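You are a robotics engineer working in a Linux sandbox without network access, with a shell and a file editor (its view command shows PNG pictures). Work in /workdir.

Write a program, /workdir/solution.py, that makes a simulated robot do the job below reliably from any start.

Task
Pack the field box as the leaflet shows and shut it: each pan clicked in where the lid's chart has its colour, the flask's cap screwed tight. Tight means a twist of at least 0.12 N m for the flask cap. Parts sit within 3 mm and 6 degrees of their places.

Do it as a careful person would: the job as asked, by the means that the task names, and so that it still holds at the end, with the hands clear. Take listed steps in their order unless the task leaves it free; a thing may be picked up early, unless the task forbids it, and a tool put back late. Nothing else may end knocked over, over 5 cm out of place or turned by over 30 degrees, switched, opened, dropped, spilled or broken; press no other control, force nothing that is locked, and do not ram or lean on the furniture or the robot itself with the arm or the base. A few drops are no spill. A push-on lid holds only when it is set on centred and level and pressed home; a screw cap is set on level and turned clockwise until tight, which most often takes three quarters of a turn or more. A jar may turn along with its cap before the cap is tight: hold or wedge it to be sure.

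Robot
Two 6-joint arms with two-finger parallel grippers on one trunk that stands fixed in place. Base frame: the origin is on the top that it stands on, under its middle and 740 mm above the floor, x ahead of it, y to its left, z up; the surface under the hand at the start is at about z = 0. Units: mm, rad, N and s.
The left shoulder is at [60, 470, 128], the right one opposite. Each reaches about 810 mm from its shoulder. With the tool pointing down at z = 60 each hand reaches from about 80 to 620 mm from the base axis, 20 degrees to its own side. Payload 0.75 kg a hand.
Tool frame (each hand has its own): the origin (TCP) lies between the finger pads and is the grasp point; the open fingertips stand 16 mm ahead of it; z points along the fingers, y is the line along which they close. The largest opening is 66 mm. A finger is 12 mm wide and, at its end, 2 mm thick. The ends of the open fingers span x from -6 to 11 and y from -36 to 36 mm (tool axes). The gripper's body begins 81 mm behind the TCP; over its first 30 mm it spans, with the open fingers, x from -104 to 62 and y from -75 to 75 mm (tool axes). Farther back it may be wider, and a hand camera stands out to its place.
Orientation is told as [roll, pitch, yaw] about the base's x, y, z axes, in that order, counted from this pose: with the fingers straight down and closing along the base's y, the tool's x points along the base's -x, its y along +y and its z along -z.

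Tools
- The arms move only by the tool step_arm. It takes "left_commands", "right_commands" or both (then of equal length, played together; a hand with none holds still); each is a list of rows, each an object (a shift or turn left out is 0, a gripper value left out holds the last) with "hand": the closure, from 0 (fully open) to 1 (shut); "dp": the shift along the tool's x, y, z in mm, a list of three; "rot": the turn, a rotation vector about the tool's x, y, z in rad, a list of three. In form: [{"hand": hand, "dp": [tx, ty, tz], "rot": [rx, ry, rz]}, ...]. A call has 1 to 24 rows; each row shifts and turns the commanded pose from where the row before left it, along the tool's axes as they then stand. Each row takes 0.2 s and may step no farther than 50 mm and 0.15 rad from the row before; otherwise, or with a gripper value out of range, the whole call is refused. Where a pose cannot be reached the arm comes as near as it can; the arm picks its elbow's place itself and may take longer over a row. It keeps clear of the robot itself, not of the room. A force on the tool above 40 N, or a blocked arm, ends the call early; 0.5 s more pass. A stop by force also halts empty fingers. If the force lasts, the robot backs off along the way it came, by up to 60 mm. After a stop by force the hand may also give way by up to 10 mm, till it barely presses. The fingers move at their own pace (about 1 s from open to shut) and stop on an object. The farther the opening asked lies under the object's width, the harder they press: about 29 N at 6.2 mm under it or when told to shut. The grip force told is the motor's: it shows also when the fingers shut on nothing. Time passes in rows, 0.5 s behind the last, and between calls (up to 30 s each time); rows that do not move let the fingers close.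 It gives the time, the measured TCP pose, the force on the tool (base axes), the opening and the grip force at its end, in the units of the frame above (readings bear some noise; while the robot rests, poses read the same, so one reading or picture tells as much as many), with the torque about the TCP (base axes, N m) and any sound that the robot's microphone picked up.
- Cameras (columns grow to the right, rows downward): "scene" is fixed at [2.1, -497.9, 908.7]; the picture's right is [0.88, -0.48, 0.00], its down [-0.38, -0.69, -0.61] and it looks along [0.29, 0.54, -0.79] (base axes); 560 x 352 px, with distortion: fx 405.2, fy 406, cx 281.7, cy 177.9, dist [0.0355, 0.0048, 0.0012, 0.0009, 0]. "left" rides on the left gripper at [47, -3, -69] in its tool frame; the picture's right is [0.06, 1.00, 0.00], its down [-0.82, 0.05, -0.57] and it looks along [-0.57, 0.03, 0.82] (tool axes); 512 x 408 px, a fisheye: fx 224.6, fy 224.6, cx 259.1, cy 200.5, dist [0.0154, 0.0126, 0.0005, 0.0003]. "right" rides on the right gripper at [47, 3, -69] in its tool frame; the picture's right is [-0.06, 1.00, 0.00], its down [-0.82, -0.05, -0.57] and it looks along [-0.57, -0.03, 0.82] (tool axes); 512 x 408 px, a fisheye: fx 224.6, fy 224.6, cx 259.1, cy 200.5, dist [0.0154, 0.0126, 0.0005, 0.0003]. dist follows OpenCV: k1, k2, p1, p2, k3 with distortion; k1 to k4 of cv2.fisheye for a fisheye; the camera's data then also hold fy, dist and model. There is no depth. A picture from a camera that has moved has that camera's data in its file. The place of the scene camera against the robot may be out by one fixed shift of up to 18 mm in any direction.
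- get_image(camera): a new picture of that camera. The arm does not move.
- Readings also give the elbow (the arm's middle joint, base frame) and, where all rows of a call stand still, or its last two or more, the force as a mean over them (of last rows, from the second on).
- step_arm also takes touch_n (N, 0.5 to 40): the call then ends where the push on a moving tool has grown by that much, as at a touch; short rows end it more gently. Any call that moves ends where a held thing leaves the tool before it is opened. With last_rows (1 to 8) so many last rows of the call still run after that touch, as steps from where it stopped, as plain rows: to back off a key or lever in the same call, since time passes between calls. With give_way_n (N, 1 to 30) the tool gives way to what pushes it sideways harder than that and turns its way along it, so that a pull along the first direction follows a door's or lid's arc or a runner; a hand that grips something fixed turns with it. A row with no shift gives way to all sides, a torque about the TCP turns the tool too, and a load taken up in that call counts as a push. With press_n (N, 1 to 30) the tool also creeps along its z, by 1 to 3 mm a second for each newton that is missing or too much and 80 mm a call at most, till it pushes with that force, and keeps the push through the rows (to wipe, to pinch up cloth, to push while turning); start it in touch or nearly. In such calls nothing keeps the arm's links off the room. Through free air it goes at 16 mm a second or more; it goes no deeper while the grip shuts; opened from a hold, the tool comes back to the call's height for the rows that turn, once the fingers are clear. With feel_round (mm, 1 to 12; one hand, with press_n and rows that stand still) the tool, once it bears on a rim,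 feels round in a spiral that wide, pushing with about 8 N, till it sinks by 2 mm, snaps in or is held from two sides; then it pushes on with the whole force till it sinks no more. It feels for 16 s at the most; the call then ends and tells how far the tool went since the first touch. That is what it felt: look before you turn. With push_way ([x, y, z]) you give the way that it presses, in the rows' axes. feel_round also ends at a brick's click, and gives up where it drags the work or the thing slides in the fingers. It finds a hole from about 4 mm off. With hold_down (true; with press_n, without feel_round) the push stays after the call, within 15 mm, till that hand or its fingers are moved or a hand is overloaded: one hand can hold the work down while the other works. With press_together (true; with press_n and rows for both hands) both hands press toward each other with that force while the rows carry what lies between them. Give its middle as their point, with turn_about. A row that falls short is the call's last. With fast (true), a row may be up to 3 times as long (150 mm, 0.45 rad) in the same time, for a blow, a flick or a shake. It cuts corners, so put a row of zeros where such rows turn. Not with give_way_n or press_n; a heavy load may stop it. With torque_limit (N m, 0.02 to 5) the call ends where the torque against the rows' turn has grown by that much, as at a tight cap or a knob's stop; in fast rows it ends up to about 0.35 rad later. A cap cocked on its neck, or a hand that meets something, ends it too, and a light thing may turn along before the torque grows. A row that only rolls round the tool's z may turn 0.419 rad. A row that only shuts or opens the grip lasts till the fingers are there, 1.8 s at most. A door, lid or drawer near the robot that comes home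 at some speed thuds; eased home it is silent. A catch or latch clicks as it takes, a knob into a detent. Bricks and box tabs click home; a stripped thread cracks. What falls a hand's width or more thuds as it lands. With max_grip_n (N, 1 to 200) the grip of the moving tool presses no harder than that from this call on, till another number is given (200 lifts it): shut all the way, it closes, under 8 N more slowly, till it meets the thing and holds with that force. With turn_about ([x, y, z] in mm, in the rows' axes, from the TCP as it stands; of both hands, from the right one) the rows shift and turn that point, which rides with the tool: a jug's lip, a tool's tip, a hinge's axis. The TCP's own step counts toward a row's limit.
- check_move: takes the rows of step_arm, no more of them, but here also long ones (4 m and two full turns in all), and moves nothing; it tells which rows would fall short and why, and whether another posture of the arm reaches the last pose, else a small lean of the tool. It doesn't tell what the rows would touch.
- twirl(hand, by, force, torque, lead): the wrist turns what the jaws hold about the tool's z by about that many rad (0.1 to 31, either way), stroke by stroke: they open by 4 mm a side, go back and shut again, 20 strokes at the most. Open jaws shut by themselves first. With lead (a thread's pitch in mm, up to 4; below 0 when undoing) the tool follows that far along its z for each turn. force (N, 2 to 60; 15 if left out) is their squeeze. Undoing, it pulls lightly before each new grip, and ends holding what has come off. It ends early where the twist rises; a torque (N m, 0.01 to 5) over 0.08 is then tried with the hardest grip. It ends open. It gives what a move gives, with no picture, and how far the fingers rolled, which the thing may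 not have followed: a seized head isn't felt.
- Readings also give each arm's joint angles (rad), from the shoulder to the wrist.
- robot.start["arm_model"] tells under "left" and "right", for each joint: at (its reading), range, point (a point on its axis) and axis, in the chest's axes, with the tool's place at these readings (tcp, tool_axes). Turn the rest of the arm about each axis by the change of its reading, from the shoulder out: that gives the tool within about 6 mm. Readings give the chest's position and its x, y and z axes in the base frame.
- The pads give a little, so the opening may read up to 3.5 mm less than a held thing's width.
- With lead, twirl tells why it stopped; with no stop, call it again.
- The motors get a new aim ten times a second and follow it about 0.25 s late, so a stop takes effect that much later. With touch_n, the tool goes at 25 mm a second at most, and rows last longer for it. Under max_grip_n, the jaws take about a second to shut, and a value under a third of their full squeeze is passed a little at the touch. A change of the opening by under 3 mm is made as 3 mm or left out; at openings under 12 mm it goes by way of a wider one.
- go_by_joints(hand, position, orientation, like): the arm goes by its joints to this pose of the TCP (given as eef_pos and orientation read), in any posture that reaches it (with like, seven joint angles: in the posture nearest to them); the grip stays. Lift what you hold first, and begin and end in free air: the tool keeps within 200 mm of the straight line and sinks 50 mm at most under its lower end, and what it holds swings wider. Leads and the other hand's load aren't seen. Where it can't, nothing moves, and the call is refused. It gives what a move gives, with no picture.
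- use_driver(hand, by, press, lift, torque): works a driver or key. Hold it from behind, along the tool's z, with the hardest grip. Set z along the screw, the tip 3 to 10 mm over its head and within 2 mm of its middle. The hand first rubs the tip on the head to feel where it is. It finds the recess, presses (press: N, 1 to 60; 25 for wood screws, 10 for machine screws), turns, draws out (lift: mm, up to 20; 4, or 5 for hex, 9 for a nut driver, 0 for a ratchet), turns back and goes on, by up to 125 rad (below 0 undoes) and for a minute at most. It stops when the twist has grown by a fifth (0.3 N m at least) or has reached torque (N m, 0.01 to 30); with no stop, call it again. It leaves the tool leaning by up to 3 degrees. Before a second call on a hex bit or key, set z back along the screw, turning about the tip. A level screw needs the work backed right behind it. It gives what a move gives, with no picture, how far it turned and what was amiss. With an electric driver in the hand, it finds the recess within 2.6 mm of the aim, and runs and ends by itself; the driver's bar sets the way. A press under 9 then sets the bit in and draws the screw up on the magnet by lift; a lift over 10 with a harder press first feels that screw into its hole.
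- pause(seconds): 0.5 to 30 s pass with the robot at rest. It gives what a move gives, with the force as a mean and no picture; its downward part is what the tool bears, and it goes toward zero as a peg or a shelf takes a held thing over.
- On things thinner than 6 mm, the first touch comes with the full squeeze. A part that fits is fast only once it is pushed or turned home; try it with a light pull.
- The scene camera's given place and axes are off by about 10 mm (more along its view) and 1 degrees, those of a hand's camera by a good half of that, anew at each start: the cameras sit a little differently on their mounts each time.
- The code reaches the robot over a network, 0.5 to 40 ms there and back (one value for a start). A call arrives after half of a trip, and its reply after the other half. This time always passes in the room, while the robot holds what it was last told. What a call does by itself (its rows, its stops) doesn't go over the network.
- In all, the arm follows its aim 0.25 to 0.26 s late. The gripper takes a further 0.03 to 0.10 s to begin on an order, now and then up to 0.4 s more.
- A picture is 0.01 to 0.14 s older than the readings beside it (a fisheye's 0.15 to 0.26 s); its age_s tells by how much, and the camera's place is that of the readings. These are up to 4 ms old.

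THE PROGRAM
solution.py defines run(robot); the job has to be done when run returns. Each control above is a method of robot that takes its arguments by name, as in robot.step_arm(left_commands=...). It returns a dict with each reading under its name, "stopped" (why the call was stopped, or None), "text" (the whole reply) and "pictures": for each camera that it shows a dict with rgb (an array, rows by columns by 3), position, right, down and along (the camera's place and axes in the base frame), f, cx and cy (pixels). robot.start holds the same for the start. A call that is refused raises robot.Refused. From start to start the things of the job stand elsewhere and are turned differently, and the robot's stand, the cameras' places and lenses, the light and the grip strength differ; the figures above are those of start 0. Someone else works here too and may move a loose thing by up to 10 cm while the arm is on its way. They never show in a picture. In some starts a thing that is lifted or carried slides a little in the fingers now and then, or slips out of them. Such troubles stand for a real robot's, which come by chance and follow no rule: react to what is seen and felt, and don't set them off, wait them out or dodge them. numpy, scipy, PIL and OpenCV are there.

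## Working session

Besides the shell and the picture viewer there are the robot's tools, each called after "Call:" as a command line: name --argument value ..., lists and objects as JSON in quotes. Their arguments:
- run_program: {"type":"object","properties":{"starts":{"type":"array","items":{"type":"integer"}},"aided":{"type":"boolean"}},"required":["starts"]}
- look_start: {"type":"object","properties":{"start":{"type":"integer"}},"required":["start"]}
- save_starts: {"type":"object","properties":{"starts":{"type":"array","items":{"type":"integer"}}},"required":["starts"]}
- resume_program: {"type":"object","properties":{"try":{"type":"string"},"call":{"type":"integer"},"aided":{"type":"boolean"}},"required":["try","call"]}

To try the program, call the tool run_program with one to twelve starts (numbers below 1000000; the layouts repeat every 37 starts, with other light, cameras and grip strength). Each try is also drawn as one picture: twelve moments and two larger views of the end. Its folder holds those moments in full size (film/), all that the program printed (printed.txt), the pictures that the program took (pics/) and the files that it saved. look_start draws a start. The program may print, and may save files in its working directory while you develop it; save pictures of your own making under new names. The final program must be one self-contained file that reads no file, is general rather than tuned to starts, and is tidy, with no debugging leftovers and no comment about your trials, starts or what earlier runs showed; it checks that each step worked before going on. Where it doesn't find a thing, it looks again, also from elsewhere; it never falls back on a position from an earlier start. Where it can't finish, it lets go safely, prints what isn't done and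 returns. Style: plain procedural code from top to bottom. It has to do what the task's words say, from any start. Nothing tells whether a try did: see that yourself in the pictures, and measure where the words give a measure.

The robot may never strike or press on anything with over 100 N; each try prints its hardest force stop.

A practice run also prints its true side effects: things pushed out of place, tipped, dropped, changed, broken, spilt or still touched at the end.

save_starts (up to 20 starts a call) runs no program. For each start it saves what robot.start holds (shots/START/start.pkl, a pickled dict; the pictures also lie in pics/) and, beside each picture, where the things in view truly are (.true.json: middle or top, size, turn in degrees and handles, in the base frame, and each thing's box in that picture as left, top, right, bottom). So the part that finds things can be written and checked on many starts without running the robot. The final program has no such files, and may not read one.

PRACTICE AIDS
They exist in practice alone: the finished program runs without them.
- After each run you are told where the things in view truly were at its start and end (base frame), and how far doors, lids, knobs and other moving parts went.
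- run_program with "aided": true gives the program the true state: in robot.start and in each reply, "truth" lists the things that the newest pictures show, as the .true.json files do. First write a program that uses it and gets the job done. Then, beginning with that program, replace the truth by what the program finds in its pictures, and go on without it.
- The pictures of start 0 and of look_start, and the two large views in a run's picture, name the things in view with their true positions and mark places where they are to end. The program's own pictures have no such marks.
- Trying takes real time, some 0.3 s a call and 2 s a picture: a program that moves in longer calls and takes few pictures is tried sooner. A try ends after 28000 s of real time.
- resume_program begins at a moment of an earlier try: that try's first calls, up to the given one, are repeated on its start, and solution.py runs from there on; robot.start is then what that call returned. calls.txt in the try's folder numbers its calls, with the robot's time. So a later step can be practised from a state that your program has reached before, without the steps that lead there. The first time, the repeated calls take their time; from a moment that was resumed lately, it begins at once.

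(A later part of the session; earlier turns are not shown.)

```bash
cd /workdir; ls runs | tail -3; wc -l runs/032_start0/log.txt; grep -v -e "settle" -e "  box" -e "  lower" -e "  press" -e "look" -e "path" -e "  turn" runs/032_start0/log.txt | cut -c1-260 | head -150
```

```text
030_start0
031_start0
032_start0
1481 runs/032_start0/log.txt
  21.3 chart [1. 1. 1. 0. 0. 1. 1. 1. 0. 0.] [0 1 2 3 4 5 6 7 8 9]
  25.4 chart [1. 1. 1. 0. 1. 1. 1. 1. 1. 1.] [0 1 2 3 4 5 6 7 8 9]
  28.2 chart [1. 1. 1. 0. 1. 1. 1. 1. 1. 1.] [0 1 2 3 4 5 6 7 8 9]
  31.8 chart [1. 1. 1. 0. 1. 1. 1. 1. 1. 1.] [0 1 2 3 4 5 6 7 8 9]
  38.1 chart [1. 1. 1. 1. 1. 1. 1. 1. 1. 1.] [0 1 2 3 4 5 6 7 8 9]
  47.1 survey [ -0.01  -0.     0.01   0.04  -0.04   0.01  -1.59  -1.04  -0.72   0.01  -0.    -0.01  -0.04  -0.02  -0.     0.2    2.35   0.06 329.16  66.49   4.61] {'lemon pan': (1.0, array([178.17, 385.59,  -0.94])), 'tangerine pan': (0.98, array([355.3 , 331.
  47.1 ===== lemon pan
  47.1 plan lemon pan 5.01 5.01 ('left', 19) [-3.45  0.    6.09  3.13 -0.    0.27] None
  79.6 seen lemon pan 0.99 (array([-0.01,  1.  , -0.31]), np.float64(0.0)) ([173.0, 386.0, 7.0], 26.0, 0, [0.0, 13.0], array([-301.57, -182.52,    7.  ]))
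  84.1 closed 20.90 28.90
  91.1 held 1.00 [-0.15 -0.02  1.17 -0.08  0.02  0.01]
  95.2 held 1.00 [ 0.05 -0.03  0.05 -0.1  -0.18  0.05]
  95.2 hover [ 0.2  -0.86  6.18  0.09  0.42 -0.09] [-3.34  0.04  4.91] ([372.0, 162.0, 17.0], -96.0, 1, [10.0, 24.0], array([-99.6,  38.8,  17. ]))
 111.0 step ['heard: snap'] None
 115.8 after lemon pan 1.00 [ 0.22  0.08  0.14  0.02 -0.3   0.83] ([372.0, 164.0, 12.0], -95.0, 0, [5.0, 18.0], array([-99.91,  40.45,  12.  ]))
 115.8 ===== tangerine pan
 115.8 plan tangerine pan 0.18 0.18 ('left', 1) [-0.   -3.5   6.    2.22  2.22  0.  ] None
 122.5 seen tangerine pan 0.99 (array([1.66, 0.98, 0.63]), np.float64(0.0)) ([350.0, 332.0, 11.0], -86.0, 0, [4.0, 17.0], array([-265.35,    3.89,   11.  ]))
 126.7 closed 30.80 28.90
 132.6 held 1.00 [-0.01  0.51  0.29 -0.43  0.07  0.12]
 135.8 held 1.00 [ 0.   -0.01  0.   -0.   -0.03 -0.05]
 135.8 hover [ 0.33 -0.24  6.04 -0.4   0.61  0.09] [-0.   -4.03  5.63] ([370.0, 137.0, 18.0], -95.0, 0, [11.0, 25.0], array([-72.83,  40.81,  18.  ]))
 148.2 step ['heard: snap'] None
 152.9 after tangerine pan 1.00 [-0.04  0.12  0.07  0.15  0.12  0.08] ([369.0, 137.0, 12.0], -96.0, 0, [5.0, 18.0], array([-72.75,  39.81,  12.  ]))
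 152.9 ===== vermilion pan
 152.9 plan vermilion pan 0.34 0.34 ('left', 1) [-0.   -3.5   6.    2.22  2.22  0.  ] None
 157.4 seen vermilion pan 0.98 (array([ 0.49, -0.17,  0.58]), np.float64(0.0)) ([284.0, 310.0, 11.0], -10.0, 0, [4.0, 17.0], array([-237.68,  -59.94,   11.  ]))
 162.4 closed 30.80 29.30
 170.4 held 1.00 [-0.07 -1.    0.47 -0.38  0.26  0.05]
 173.6 held 1.00 [-0.03 -0.03 -0.04  0.04  0.16 -0.04]
 173.6 hover [ 0.64 -0.89  7.22 -0.23  0.05  0.02] [ 0.07 -2.5   4.69] ([367.0, 109.0, 19.0], -96.0, 0, [12.0, 26.0], array([-44.68,  40.26,  19.  ]))
 186.9 step ['heard: snap'] None
 191.6 after vermilion pan 1.00 [ 0.11 -0.   -0.31  0.53 -0.07  0.16] ([368.0, 110.0, 12.0], -96.0, 0, [5.0, 18.0], array([-46.47,  40.36,  12.  ]))
 191.6 ===== opera pan
 191.6 plan opera pan 0.25 0.25 ('left', 0) [ 0.    3.5   6.    2.22 -2.22 -0.  ] None
 197.1 seen opera pan 1.00 (array([ 2.44,  1.63, -0.21]), np.float64(0.0)) ([434.0, 388.0, 11.0], -96.0, 0, [4.0, 17.0], array([-329.85,   76.94,   11.  ]))
 200.2 closed 30.80 28.70
 207.6 held 1.00 [ 0.    0.35  0.25  0.22 -0.03 -0.09]
 211.8 held 1.00 [ 0.01  0.09 -0.09 -0.12 -0.09  0.01]
 211.8 hover [-0.24  0.19  3.45 -0.37 -0.89  0.49] [-0.01  3.07  5.1 ] ([365.0, 84.0, 15.0], -95.0, 1, [8.0, 22.0], array([-19.31,  40.2 ,  15.  ]))
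 228.9 step ['heard: snap'] None
 233.7 after opera pan 1.00 [ 0.06 -0.06  0.13  0.23  0.    0.29] ([365.0, 84.0, 12.0], -95.0, 0, [5.0, 18.0], array([-19.2 ,  39.21,  12.  ]))
 233.7 ===== mauve pan
 233.7 plan mauve pan 0.28 0.28 ('left', 1) [-0.   -3.5   6.    2.22  2.22  0.  ] None
 239.3 seen mauve pan 0.99 (array([1.64, 0.22, 0.07]), np.float64(0.0)) ([350.0, 444.0, 11.0], -84.0, 0, [4.0, 17.0], array([-375.66,  -13.34,   11.  ]))
 242.7 closed 30.80 28.60
 250.4 held 1.00 [ 0.01  0.88  0.57 -0.8  -0.09  0.19]
 254.5 held 1.00 [-0.   -0.05 -0.09  0.11  0.01 -0.03]
 254.5 hover [ 0.63  0.    5.97  0.48  0.02 -0.  ] [-0.01 -4.38  4.6 ] ([363.0, 58.0, 18.0], -96.0, 1, [11.0, 25.0], array([ 6.86, 39.94, 18.  ]))
 262.4 step ['heard: snap'] None
 267.5 after mauve pan 1.00 [-0.04  0.01 -0.03  0.08  0.17  0.35] ([364.0, 58.0, 12.0], -96.0, 0, [5.0, 18.0], array([ 7.75, 41.04, 12.  ]))
 267.5 ===== azure pan
 267.5 plan azure pan 0.04 0.04 ('left', 0) [ 0.    3.5   6.    2.22 -2.22 -0.  ] None
 276.2 seen azure pan 1.00 (array([ 2.21, -1.04,  0.33]), np.float64(0.0)) ([350.0, 276.0, 11.0], -89.0, 0, [4.0, 17.0], array([-207.59,    4.32,   11.  ]))
 280.5 closed 30.80 29.10
 284.5 held 1.00 [ 0.    0.23 -0.02 -0.07 -0.02  0.04]
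 286.8 held 1.00 [-0.01  0.05 -0.1  -0.12  0.05  0.05]
 286.8 hover [ 0.59 -0.6   8.21 -0.02 -0.05  0.15] [0.01 3.2  6.43] ([324.0, 170.0, 19.0], -96.0, 0, [12.0, 26.0], array([-99.45, -10.45,  19.  ]))
 295.0 step ['heard: snap'] None
 299.5 after azure pan 1.00 [ 0.29 -0.06 -0.26 -0.42 -0.   -0.31] ([325.0, 170.0, 12.0], -96.0, 0, [5.0, 18.0], array([-100.45,  -10.56,   12.  ]))
 299.5 ===== lagoon pan
 299.5 plan lagoon pan 0.11 0.11 ('left', 0) [ 0.    3.5   6.    2.22 -2.22 -0.  ] None
 308.4 seen lagoon pan 0.99 (array([1.66, 0.51, 1.09]), np.float64(0.0)) ([266.0, 444.0, 11.0], -94.0, 0, [4.0, 17.0], array([-366.78,  -97.87,   11.  ]))
 311.5 closed 30.80 28.80
 317.3 held 1.00 [ 0.01 -0.07  0.27  0.33 -0.05  0.  ]
 321.4 held 1.00 [ 0.    0.01  0.02  0.02 -0.03 -0.11]
 321.4 hover [-0.16  0.14  5.87 -0.56 -0.61 -0.04] [-0.01  3.59  5.3 ] ([323.0, 143.0, 18.0], -95.0, 1, [11.0, 25.0], array([-73.39,  -9.72,  18.  ]))
 329.3 step ['heard: snap'] None
 334.0 after lagoon pan 1.00 [-0.05  0.11 -0.59 -0.54 -0.23  0.81] ([324.0, 142.0, 12.0], -95.0, 0, [5.0, 18.0], array([-72.39,  -9.62,  12.  ]))
 334.0 ===== leaf green pan
 334.0 plan leaf green pan 0.06 0.06 ('left', 1) [-0.   -3.5   6.    2.22  2.22  0.  ] None
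 337.5 seen leaf green pan 0.98 (array([ 2.28,  0.25, -0.13]), np.float64(0.0)) ([350.0, 388.0, 11.0], -82.0, 0, [4.0, 17.0], array([-319.76,   -9.48,   11.  ]))
 341.6 closed 30.80 28.50
 347.6 held 1.00 [-0.01 -0.68  0.18 -0.06  0.1  -0.09]
 349.9 held 1.00 [-0.02 -0.02  0.01 -0.01  0.16 -0.13]
 349.9 hover [ 0.24  0.    7.82  0.49  0.39 -0.06] [ 0.02 -2.81  5.47] ([321.0, 116.0, 19.0], -96.0, 1, [12.0, 26.0], array([-46.22,  -9.89,  19.  ]))
 368.6 held 1.00 [-0.02 -0.12 -0.14  0.19  0.19 -0.03]
 368.6 hover [ 0.46 -0.79  0.57  0.45  0.66  0.21] [ 0.02 -2.67  5.61] ([323.0, 115.0, 13.0], -96.0, 1, [6.0, 20.0], array([-45.23,  -9.78,  13.  ]))
 378.7 step ['heard: snap'] None
 382.9 after leaf green pan 1.00 [ 0.09 -0.22 -1.1   0.77  0.01 -0.1 ] ([323.0, 115.0, 12.0], -97.0, 0, [5.0, 18.0], array([-45.23,  -9.78,  12.  ]))
 382.9 ===== earth brown pan
 382.9 plan earth brown pan 0.11 0.11 ('left', 1) [-0.   -3.5   6.    2.22  2.22  0.  ] None
 388.2 seen earth brown pan 0.99 (array([0.7 , 0.44, 0.43]), np.float64(0.0)) ([434.0, 444.0, 11.0], -87.0, 0, [4.0, 17.0], array([-384.03,   66.22,   11.  ]))
 393.2 closed 30.80 28.90
 400.3 held 1.00 [-0.   -0.14  0.77 -0.85  0.04 -0.27]
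 402.6 held 1.00 [-0.01 -0.    0.04 -0.05  0.09 -0.01]
 402.6 hover [ 0.46  0.87  6.59 -0.06  0.37 -0.07] [ 0.02 -3.43  4.56] ([321.0, 90.0, 19.0], -96.0, 1, [12.0, 25.0], array([-20.15,  -9.16,  19.  ]))
 420.7 held 1.00 [ 0.   -0.01 -0.03  0.04 -0.    0.03]
 420.7 hover [-0.47  0.03  0.63 -0.12  0.32  0.45] [ 0.02 -3.41  4.59] ([321.0, 89.0, 13.0], -95.0, 0, [6.0, 20.0], array([-20.05, -10.15,  13.  ]))
 433.0 step ['heard: snap'] None
 437.2 after earth brown pan 1.00 [ 0.05 -0.17 -0.78  0.61  0.24  0.78] ([321.0, 88.0, 12.0], -95.0, 0, [5.0, 18.0], array([-19.05, -10.05,  12.  ]))
 437.2 ===== black pan
 437.2 plan black pan 4.62 4.62 ('left', 5) [-0.   -3.45  7.3   2.13  2.13 -0.19] None
 446.1 seen black pan 0.55 (array([  8.04, -13.69,   1.15]), np.float64(0.0)) None
 446.1 seen black pan 0.51 (array([  2.41, -17.34,  -0.34]), np.float64(0.0)) None
 467.7 search black pan 0.82 [162.49 314.24  -2.72   0.     0.   173.57] None
 467.7 plan black pan 0.03 0.03 ('left', 0) [ 0.    3.5   6.    2.22 -2.22 -0.  ] None
 472.5 seen black pan 0.98 (array([ 0.91, -2.71,  0.88]), np.float64(0.0)) None
 476.8 closed 30.80 28.50
 482.4 held 1.00 [ 0.02  0.99  1.04  0.98 -0.17  0.13]
 486.8 held 1.00 [ 0.02  0.02 -0.04 -0.05 -0.16 -0.05]
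 486.8 hover [ 0.43 -0.63  5.48 -0.51 -0.83  0.  ] [-0.    2.57  5.13] None
 501.9 held 1.00 [ 0.02  0.04 -0.04 -0.05 -0.16 -0.1 ]
 501.9 hover [ 0.09  0.62 -0.29  0.32 -0.42  0.18] [-0.01  2.53  5.17] None
 514.5 step ['heard: snap'] None
 517.3 step [] stopped in row 3 (left hand): the held thing left the tool; the commanded pose is now the measured one
 518.7 after black pan 1.00 [-0.15  0.23 -1.83 -1.34 -0.17 -0.03] None
 518.7 ===== flask
 518.7 plan flask 4.11 4.11 ('right', 5) [-0.   -3.45  8.09 -2.13 -2.13 -0.19] None
 531.8 seen flask 0.98 (array([-1.91, -5.1 ,  6.22]), np.float64(0.0)) ([409.0, -144.0, 18.0], -88.0, 0, [4.0, 31.0], array([207.23, 101.01,  18.  ]))
 541.5 closed 41.00 29.00
 556.6 held 1.00 [-0.23 -0.15 -4.56  0.74  0.45 -0.49]
 560.8 held 1.00 [ 0.12 -0.49 -0.24 -1.02 -0.35  0.09]
 560.8 hover [ 0.77  0.08  9.27 -1.19 -1.1   0.02] [ 0.11 -3.12 14.22] ([364.0, -35.0, 29.0], 174.0, 1, [15.0, 43.0], array([104.53,  43.06,  29.  ]))
 572.3 held 1.00 [-0.14 -0.11  0.12 -0.48  0.43  0.13]
 572.3 hover [ 0.5  -0.89 -0.45 -0.43  0.49  0.11] [ 0.14 -3.13 14.08] ([363.0, -35.0, 19.0], 174.0, 0, [5.0, 32.0], array([104.65,  42.07,  19.  ]))
 576.6 after flask 0.98 [ 0.17 -0.28 -0.37 -0.45 -0.09  0.21] ([363.0, -35.0, 19.0], 173.0, 0, [5.0, 32.0], array([104.65,  42.07,  19.  ]))
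 576.6 ===== cap
 576.6 plan cap 0.03 0.03 ('right', 1) [-1.75  3.03  3.5   2.72 -1.57  0.  ] None
 588.3 seen cap 1.00 (array([ 5.11, -3.54,  0.04]), np.float64(0.0)) None
 592.6 closed 35.30 29.10
 600.2 held 0.87 [ 0.22  0.    0.18  0.46  0.19 -0.2 ]
 602.6 held 1.00 [ 0.04 -0.02  0.06  0.38 -0.25 -0.3 ]
 602.6 hover [-0.01  0.65  8.95  0.1   0.09 -0.38] [-2.03  3.05  1.68] None
 613.3 held 0.96 [ 0.01 -0.14  0.29 -0.13 -0.31 -0.14]
 613.3 hover [ 0.19 -0.39  1.41 -0.43 -0.81 -0.23] [-2.04  3.19  1.41] None
 617.6 after cap 0.84 [ 0.23 -0.31  0.97  0.23 -0.03 -0.28] None
 617.6 strokes (np.float64(4.702913957053031), 'right', np.float64(0.0)) [510. 500. 490. 480. 470. 460. 450. 440. 430. 420. 410. 400. 390.]
 623.0 cap 0.77 [ 0.15 -0.07  1.13  0.05  0.1  -0.  ] [341.37  72.66   4.61] ([363.0, -34.0, 19.0], 174.0, 0, [5.0, 32.0], array([103.66,  41.95,  19.  ]))
 626.3 cap 0.80 [ 0.14 -0.08  1.85  0.21  0.11 -0.  ] [341.26  72.66   4.61] ([363.0, -34.0, 19.0], 174.0, 0, [5.0, 32.0], array([103.66,  41.95,  19.  ]))
 630.4 closed 35.30
 655.0 cap 0.94 [-0.25  0.25  1.08  0.22 -0.2   0.  ] [341.25  72.77   4.61] ([363.0, -34.0, 19.0], 174.0, 0, [5.0, 32.0], array([103.66,  41.95,  19.  ]))
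 659.4 closed 35.30
 683.9 cap 0.88 [ 0.46 -0.44  1.45 -0.02 -0.1  -0.  ] [341.37  72.85   4.61] ([364.0, -34.0, 19.0], 173.0, 0, [5.0, 32.0], array([103.54,  42.94,  19.  ]))
 687.2 closed 35.70
 711.3 cap 0.14 [-0.08  0.42  0.68 -0.04  0.12 -0.  ] [341.44  72.96   4.61] ([353.0, -31.0, 26.0], 149.0, 0, [12.0, 39.0], array([101.9 ,  31.65,  26.  ]))
 711.3 TROUBLE cap the cap cannot be made out on the flask
 718.4 strokes (np.float64(4.487387871658734), 'right', np.float64(0.17453292519943295)) [520. 510. 500. 490. 480. 470. 460. 450. 440. 430. 420. 410. 400. 390. 380.]
 721.6 cap 0.15 [-1.2   0.15 -0.13 -0.03  0.04  0.  ] [341.66  73.13   4.61] ([353.0, -31.0, 26.0], 149.0, 0, [12.0, 39.0], array([101.9 ,  31.65,  26.  ]))
 721.6 TROUBLE cap the cap cannot be made out on the flask
 727.8 strokes (np.float64(4.487387871658734), 'right', np.float64(0.17453292519943295)) [520. 510. 500. 490. 480. 470. 460. 450. 440. 430. 420. 410. 400. 390. 380.]
 730.7 cap 0.12 [ 0.58 -0.55 -0.3   0.03 -0.03  0.  ] [341.85  73.32   4.61] ([353.0, -31.0, 26.0], 149.0, 0, [12.0, 39.0], array([101.9 ,  31.65,  26.  ]))
 730.7 TROUBLE cap the cap cannot be made out on the flask
 732.5 ===== sponge
 732.5 plan sponge 0.27 0.27 ('right', 3) [-3.5   0.    9.    3.14 -0.    0.  ] None
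 747.5 seen sponge 1.00 (array([-3.16, -3.02, -1.28]), np.float64(0.0)) ([413.0, -294.0, 15.0], -83.0, 0, [4.0, 26.0], array([355.63, 123.26,  15.  ]))
 753.4 closed 23.60 5.50
 759.8 held 0.71 [ 0.75 -0.    1.31  0.81  0.82 -2.65]
 764.8 held 0.81 [1.53 0.58 2.06 0.05 0.15 1.85]
 764.8 hover [ 1.47 -0.4  10.87  0.42  0.51  1.72] [-5.93 -0.46  5.98] ([311.0, -28.0, 26.0], -94.0, 1, [15.0, 37.0], array([104.04, -10.4 ,  26.  ]))
```

View /workdir/runs/032_start0/film.png

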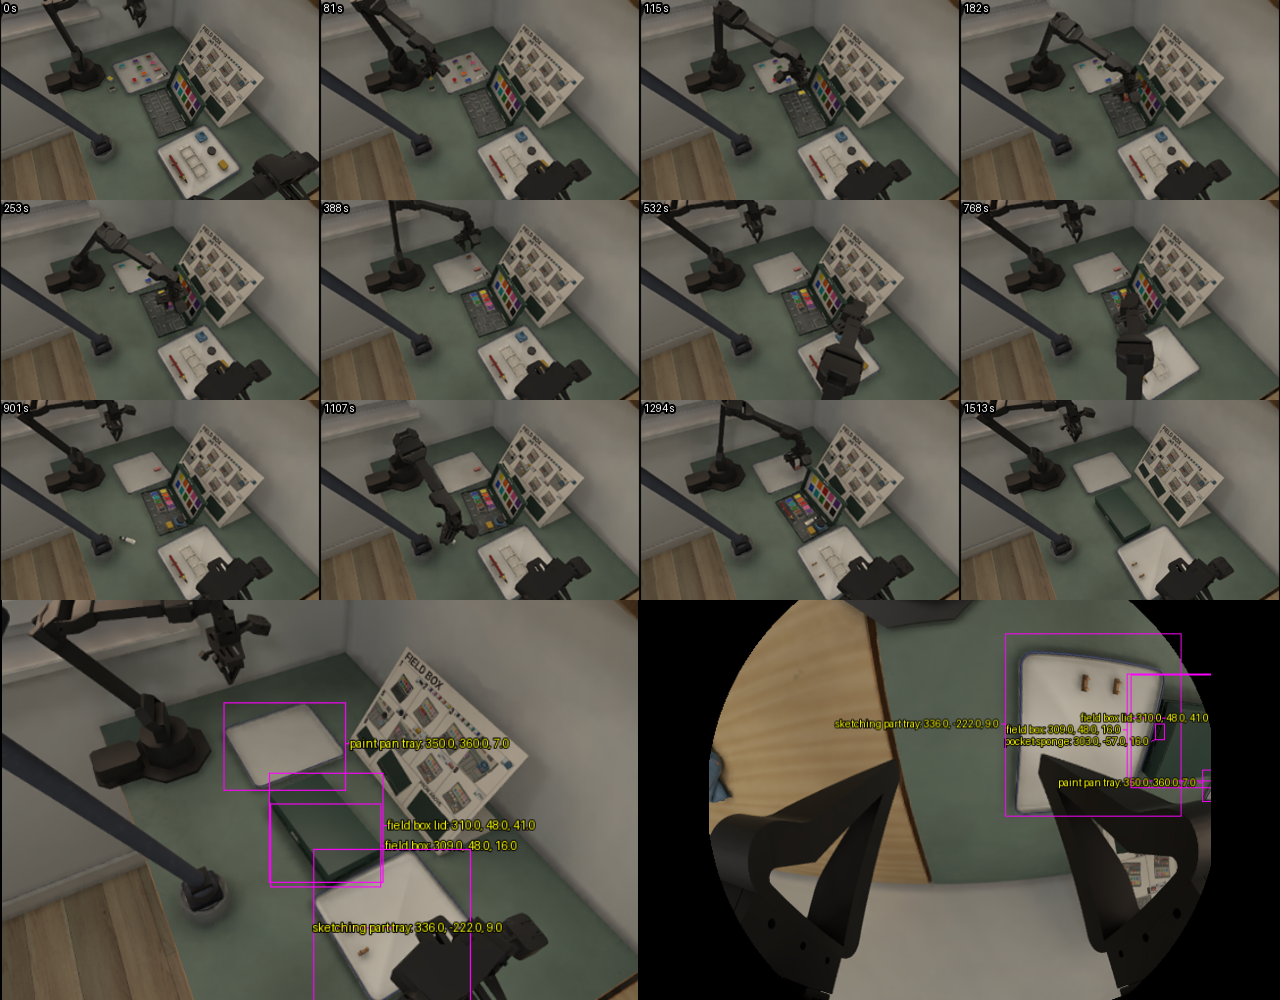

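```bash
cd /workdir; ls -l --time-style=full-iso runs/032_start0 | sed -n '2,4p'; ls -l --time-style=full-iso runs/032_start0/V_0.pkl runs/032_start0/log.txt; awk '$1>=600 && $1<=712' runs/032_start0/log.txt | grep -v -e "  box" -e "path" | cut -c1-200
```

```text
-rw-r--r-- 1 agent agent  639043 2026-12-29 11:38:32.074769982 +0000 V_0.pkl
-rw-r--r-- 1 agent agent  639042 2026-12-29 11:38:34.663594365 +0000 V_1.pkl
-rw-r--r-- 1 agent agent  641000 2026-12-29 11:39:28.125963026 +0000 V_10.pkl
-rw-r--r-- 1 agent agent 639043 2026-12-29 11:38:32.074769982 +0000 runs/032_start0/V_0.pkl
-rw-r--r-- 1 agent agent 112796 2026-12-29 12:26:02.203549566 +0000 runs/032_start0/log.txt
 600.2 look 79 right [368.46 -40.03  74.6 ]
 600.2 held 0.87 [ 0.22  0.    0.18  0.46  0.19 -0.2 ]
 601.7   settle [ 2.84 -2.74  3.47 -0.16  0.05 -0.25] [ 4.16 -9.16 -7.75  9.5  -0.03  5.14]
 602.6   settle [-0.75  0.09  0.18 -0.37  0.03 -0.12] [ 2.82 -9.03 -7.75 14.14 -0.9   2.41]
 602.6 look 80 right [368.15 -35.76  38.65]
 602.6 held 1.00 [ 0.04 -0.02  0.06  0.38 -0.25 -0.3 ]
 602.6 hover [-0.01  0.65  8.95  0.1   0.09 -0.38] [-2.03  3.05  1.68] None
 602.6   settle [-0.55  0.35  1.95 -0.02  0.13 -0.38] [ 2.82 -9.03 -7.75 14.14 -0.9   2.41]
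 603.9   settle [ 0.87  0.51 -0.44 -0.21  0.1  -0.09] [  2.82 -11.24  -1.26  13.82  -1.25   2.25]
 604.8   settle [ 0.87  0.41 -0.54 -0.21  0.1  -0.09] [  2.82 -11.24  -1.26  13.82   1.5    2.25]
 605.7   settle [-1.11 -1.04  0.03 -0.6   0.72 -0.1 ] [  2.82 -11.24   3.39  12.38  -3.67   2.25]
 606.7   settle [ 0.48 -0.14 -0.   -0.29  0.4  -0.1 ] [  2.82 -11.24   3.39  12.38  -3.23   2.25]
 607.8   lower [ 0.53 -0.38  1.95 -0.6   0.21  0.05] [-0.31 -0.31  1.6 ]
 609.0   lower [ 0.18 -0.42  0.71 -0.69  0.4   0.05] [-2.25 -2.98  1.8 ]
 610.1   lower [ 0.39 -0.41  0.55 -0.48  0.66 -0.24] [-0.22 -0.97  3.45]
 611.2   lower [ 0.53  0.03  0.58 -0.79  0.58 -0.08] [-4.08 -6.2   2.52]
 612.4   lower [ 0.55 -0.01  0.75  0.21 -0.34  0.03] [3.28 4.21 6.64]
 613.3 look 81 right [368.99 -36.    30.45]
 613.3 held 0.96 [ 0.01 -0.14  0.29 -0.13 -0.31 -0.14]
 613.3 hover [ 0.19 -0.39  1.41 -0.43 -0.81 -0.23] [-2.04  3.19  1.41] None
 617.6 look 82 right [368.97 -38.01  74.85]
 617.6 after cap 0.84 [ 0.23 -0.31  0.97  0.23 -0.03 -0.28] None
 617.6 strokes (np.float64(4.702913957053031), 'right', np.float64(0.0)) [510. 500. 490. 480. 470. 460. 450. 440. 430. 420. 410. 400. 390.]
 623.0 look 83 right [369.23 -38.27  77.15]
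 623.0 cap 0.77 [ 0.15 -0.07  1.13  0.05  0.1  -0.  ] [341.37  72.66   4.61] ([363.0, -34.0, 19.0], 174.0, 0, [5.0, 32.0], array([103.66,  41.95,  19.  ]))
 623.0   settle [-0.29 -1.59 33.54 -0.38  0.28 -0.12] [  4.63 -20.45   2.08   9.59  -7.46   2.72]
 624.4   settle [-0.2   1.    5.36  0.26 -0.43  0.05] [  3.23 -16.01   3.18  11.34  -8.98   2.72]
 625.4   settle [ 0.75 -0.09  3.09 -0.1  -0.58 -0.21] [  3.23 -12.8    3.18  12.56  -8.98   0.73]
 626.3   settle [ 0.86  0.47  1.41  0.08 -0.69 -0.2 ] [ 3.23 -9.42 -2.56 13.56 -4.09 -1.73]
 626.3 look 84 right [370.23 -36.23  45.07]
 626.3 cap 0.80 [ 0.14 -0.08  1.85  0.21  0.11 -0.  ] [341.26  72.66   4.61] ([363.0, -34.0, 19.0], 174.0, 0, [5.0, 32.0], array([103.66,  41.95,  19.  ]))
 626.3   settle [ 0.98  0.85 14.16  0.24 -0.58 -0.24] [ 3.23 -9.42 -2.56 13.56 -4.09 -1.73]
 627.6   settle [-0.51  0.54  1.88 -0.34  0.24 -0.22] [ 3.23 -6.95 -7.16 13.66 -2.69 -4.32]
 628.5   settle [ 0.86  0.49  0.33 -0.57  0.02 -0.09] [ 3.23 -7.94 -1.6  14.65 -2.69 -4.32]
 629.5   settle [-0.7   1.14  0.23 -0.33  0.49 -0.11] [ 3.23 -7.94 -1.6  12.97 -1.61 -5.36]
 630.4 closed 35.30
 631.7   turn 1 500.00 0.02 [4.5  5.81 4.82] [-0.   -0.45 -0.21  0.13 -0.01  0.36]
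 633.1   turn 2 490.00 -0.01 [-3.53 -5.4   0.5 ] [ 0.28 -0.63 -0.13 -0.18  0.12  0.44]
 634.4   turn 3 480.00 0.04 [-2.14 -4.08  3.05] [ 0.47 -0.71 -0.33 -0.09  0.1   0.53]
 635.8   turn 4 470.00 0.01 [-4.68 -8.1   2.49] [ 0.98 -0.39 -0.31 -0.02  0.02  0.34]
 637.1   turn 5 460.00 0.01 [-2.26 -4.25  2.24] [ 0.85 -0.59 -0.32 -0.11  0.09  0.37]
 638.4   turn 6 450.00 0.00 [-3.62 -6.2   1.96] [ 0.74 -0.89 -0.53 -0.06  0.11  0.58]
 639.9   turn 7 440.00 0.02 [-5.31 -8.19  2.92] [ 1.18 -0.42 -0.28 -0.34  0.01  0.42]
 641.2   turn 8 430.00 0.03 [2.35 2.34 4.58] [ 1.05 -0.56 -0.47 -0.27 -0.07  0.86]
 642.5   turn 9 420.00 0.04 [-3.13 -4.14 -0.22] [ 0.29 -1.19 -0.28 -0.31  0.04  0.71]
 643.9   turn 10 410.00 0.01 [-3.99 -6.19  2.99] [ 0.23 -1.36 -0.84 -0.06  0.23  0.45]
 645.2   turn 11 400.00 0.03 [-6.76 -9.38  3.71] [ 0.84 -0.82 -0.87 -0.37 -0.01  0.79]
 646.6   turn 12 390.00 0.05 [ 0.8  -0.04  3.01] [ 0.72 -0.89 -0.96 -0.29 -0.11  0.42]
 655.0 look 85 right [370.05 -41.34  23.53]
 655.0 cap 0.94 [-0.25  0.25  1.08  0.22 -0.2   0.  ] [341.25  72.77   4.61] ([363.0, -34.0, 19.0], 174.0, 0, [5.0, 32.0], array([103.66,  41.95,  19.  ]))
 655.0   settle [ 1.21 -4.35 -6.92 -0.95  0.6  -0.08] [  5.83 -14.61  -2.31  12.97  -4.41  -3.39]
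 656.1   settle [-0.63  0.92 -4.86 -0.11  0.33  0.43] [  5.61 -19.98   2.33  11.14  -2.75   2.09]
 657.0   settle [-0.99  0.07 -1.76 -0.2   0.29  0.19] [  5.61 -21.54   2.33  10.    -2.96   3.98]
 658.0   settle [ 1.2  -1.   -1.14 -0.39 -0.24 -0.31] [  5.61 -21.69   2.33  12.86  -2.96   0.89]
 659.4 closed 35.30
 660.8   turn 13 500.00 0.05 [0.67 0.88 1.7 ] [ 0.59 -0.32 -0.06  0.09 -0.02  0.14]
 662.1   turn 14 490.00 0.03 [-3.48 -4.92 -0.72] [ 0.89 -0.62  1.83  0.06  0.02  0.51]
 663.5   turn 15 480.00 0.07 [-0.73 -2.26  0.47] [ 1.07 -0.38  1.91  0.1  -0.32  0.43]
 664.8   turn 16 470.00 0.05 [-4.23 -6.64 -0.66] [ 1.05 -0.23  3.5  -0.03 -0.27  0.22]
 666.1   turn 17 460.00 0.05 [ 0.16 -0.57  1.17] [ 0.65 -0.98  1.74  0.16 -0.04  0.16]
 667.5   turn 18 450.00 0.02 [-3.77 -6.75 -0.98] [ 0.71 -0.49  2.98  0.08 -0.19  0.47]
 668.8   turn 19 440.00 0.02 [-1.95 -3.74  0.08] [ 0.64 -0.65  3.    0.07 -0.32  0.33]
 670.2   turn 20 430.00 0.04 [-3.62 -5.76  0.55] [ 0.68 -0.63  3.5   0.07 -0.34  0.41]
 671.5   turn 21 420.00 0.03 [-2.09 -3.85  1.27] [ 0.44 -0.72  3.4   0.13 -0.34  0.32]
 672.8   turn 22 410.00 0.04 [-3.78 -5.5   0.22] [ 0.15 -0.74  3.08  0.07 -0.27  0.4 ]
 674.2   turn 23 400.00 0.00 [-5.66 -8.41  0.6 ] [ 0.12 -0.68  2.97 -0.04 -0.17  0.29]
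 675.5   turn 24 390.00 0.06 [-4.14 -5.62  0.34] [-0.19 -0.59  2.27 -0.11 -0.13  0.37]
 683.9 look 86 right [368.75 -38.29  27.21]
 683.9 cap 0.88 [ 0.46 -0.44  1.45 -0.02 -0.1  -0.  ] [341.37  72.85   4.61] ([364.0, -34.0, 19.0], 173.0, 0, [5.0, 32.0], array([103.54,  42.94,  19.  ]))
 683.9   settle [-1.47 -1.61 -1.95 -0.45  0.25 -0.13] [  5.61 -25.07   3.09  13.01  -5.09   1.61]
 685.1   settle [-0.82 -0.33 -1.4   0.01  0.02  0.16] [  5.61 -25.55  -1.68  12.42  -4.51   3.46]
 686.1   settle [-0.07  0.55 -0.86  0.2  -0.15  0.17] [  5.61 -26.27   2.59  12.42  -4.31   4.83]
 687.2 closed 35.70
 688.6   turn 25 500.00 0.03 [-2.82 -4.4  -1.27] [-0.23 -0.6   4.17  0.14 -0.36  0.17]
 689.9   turn 26 490.00 0.03 [-2.56 -4.   -0.62] [-0.13 -0.98  4.27  0.26 -0.38  0.03]
 691.2   turn 27 480.00 -0.03 [-3.94 -5.55 -0.88] [ 0.4   0.94  6.69  0.38 -0.49 -0.14]
 692.6   turn 28 470.00 0.02 [-0.91 -1.51  0.95] [ 0.92  1.02  7.8   0.64 -0.6  -0.05]
 693.9   turn 29 460.00 -0.01 [-3.13 -4.37  0.35] [ 1.01  0.95  8.    0.63 -0.62 -0.07]
 695.3   turn 30 450.00 0.02 [-3.18 -4.65  0.59] [ 1.59  1.93  7.88  0.66 -0.57 -0.05]
 696.6   turn 31 440.00 0.04 [0.03 0.34 4.74] [ 1.39  1.96  7.75  0.96 -0.57  0.39]
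 698.0   turn 32 430.00 0.02 [-3.52 -4.81  0.63] [ 0.6   1.94  7.53  0.86 -0.52  0.03]
 699.3   turn 33 420.00 0.02 [-3.47 -4.3   0.36] [ 0.46  1.38  7.52  0.65 -0.44  0.05]
 700.6   turn 34 410.00 -0.02 [-3.77 -4.49  1.93] [ 1.14  2.81  7.65  0.73 -0.65  0.07]
 702.0   turn 35 400.00 0.03 [1.08 1.74 6.67] [ 0.85  2.72  7.54  0.77 -0.65  0.33]
 703.3   turn 36 390.00 0.01 [0.49 0.95 6.17] [ 0.46  2.96  7.33  0.9  -0.73  0.3 ]
 711.3 look 87 right [368.   -34.95  30.14]
 711.3 cap 0.14 [-0.08  0.42  0.68 -0.04  0.12 -0.  ] [341.44  72.96   4.61] ([353.0, -31.0, 26.0], 149.0, 0, [12.0, 39.0], array([101.9 ,  31.65,  26.  ]))
 711.3 TROUBLE cap the cap cannot be made out on the flask
```

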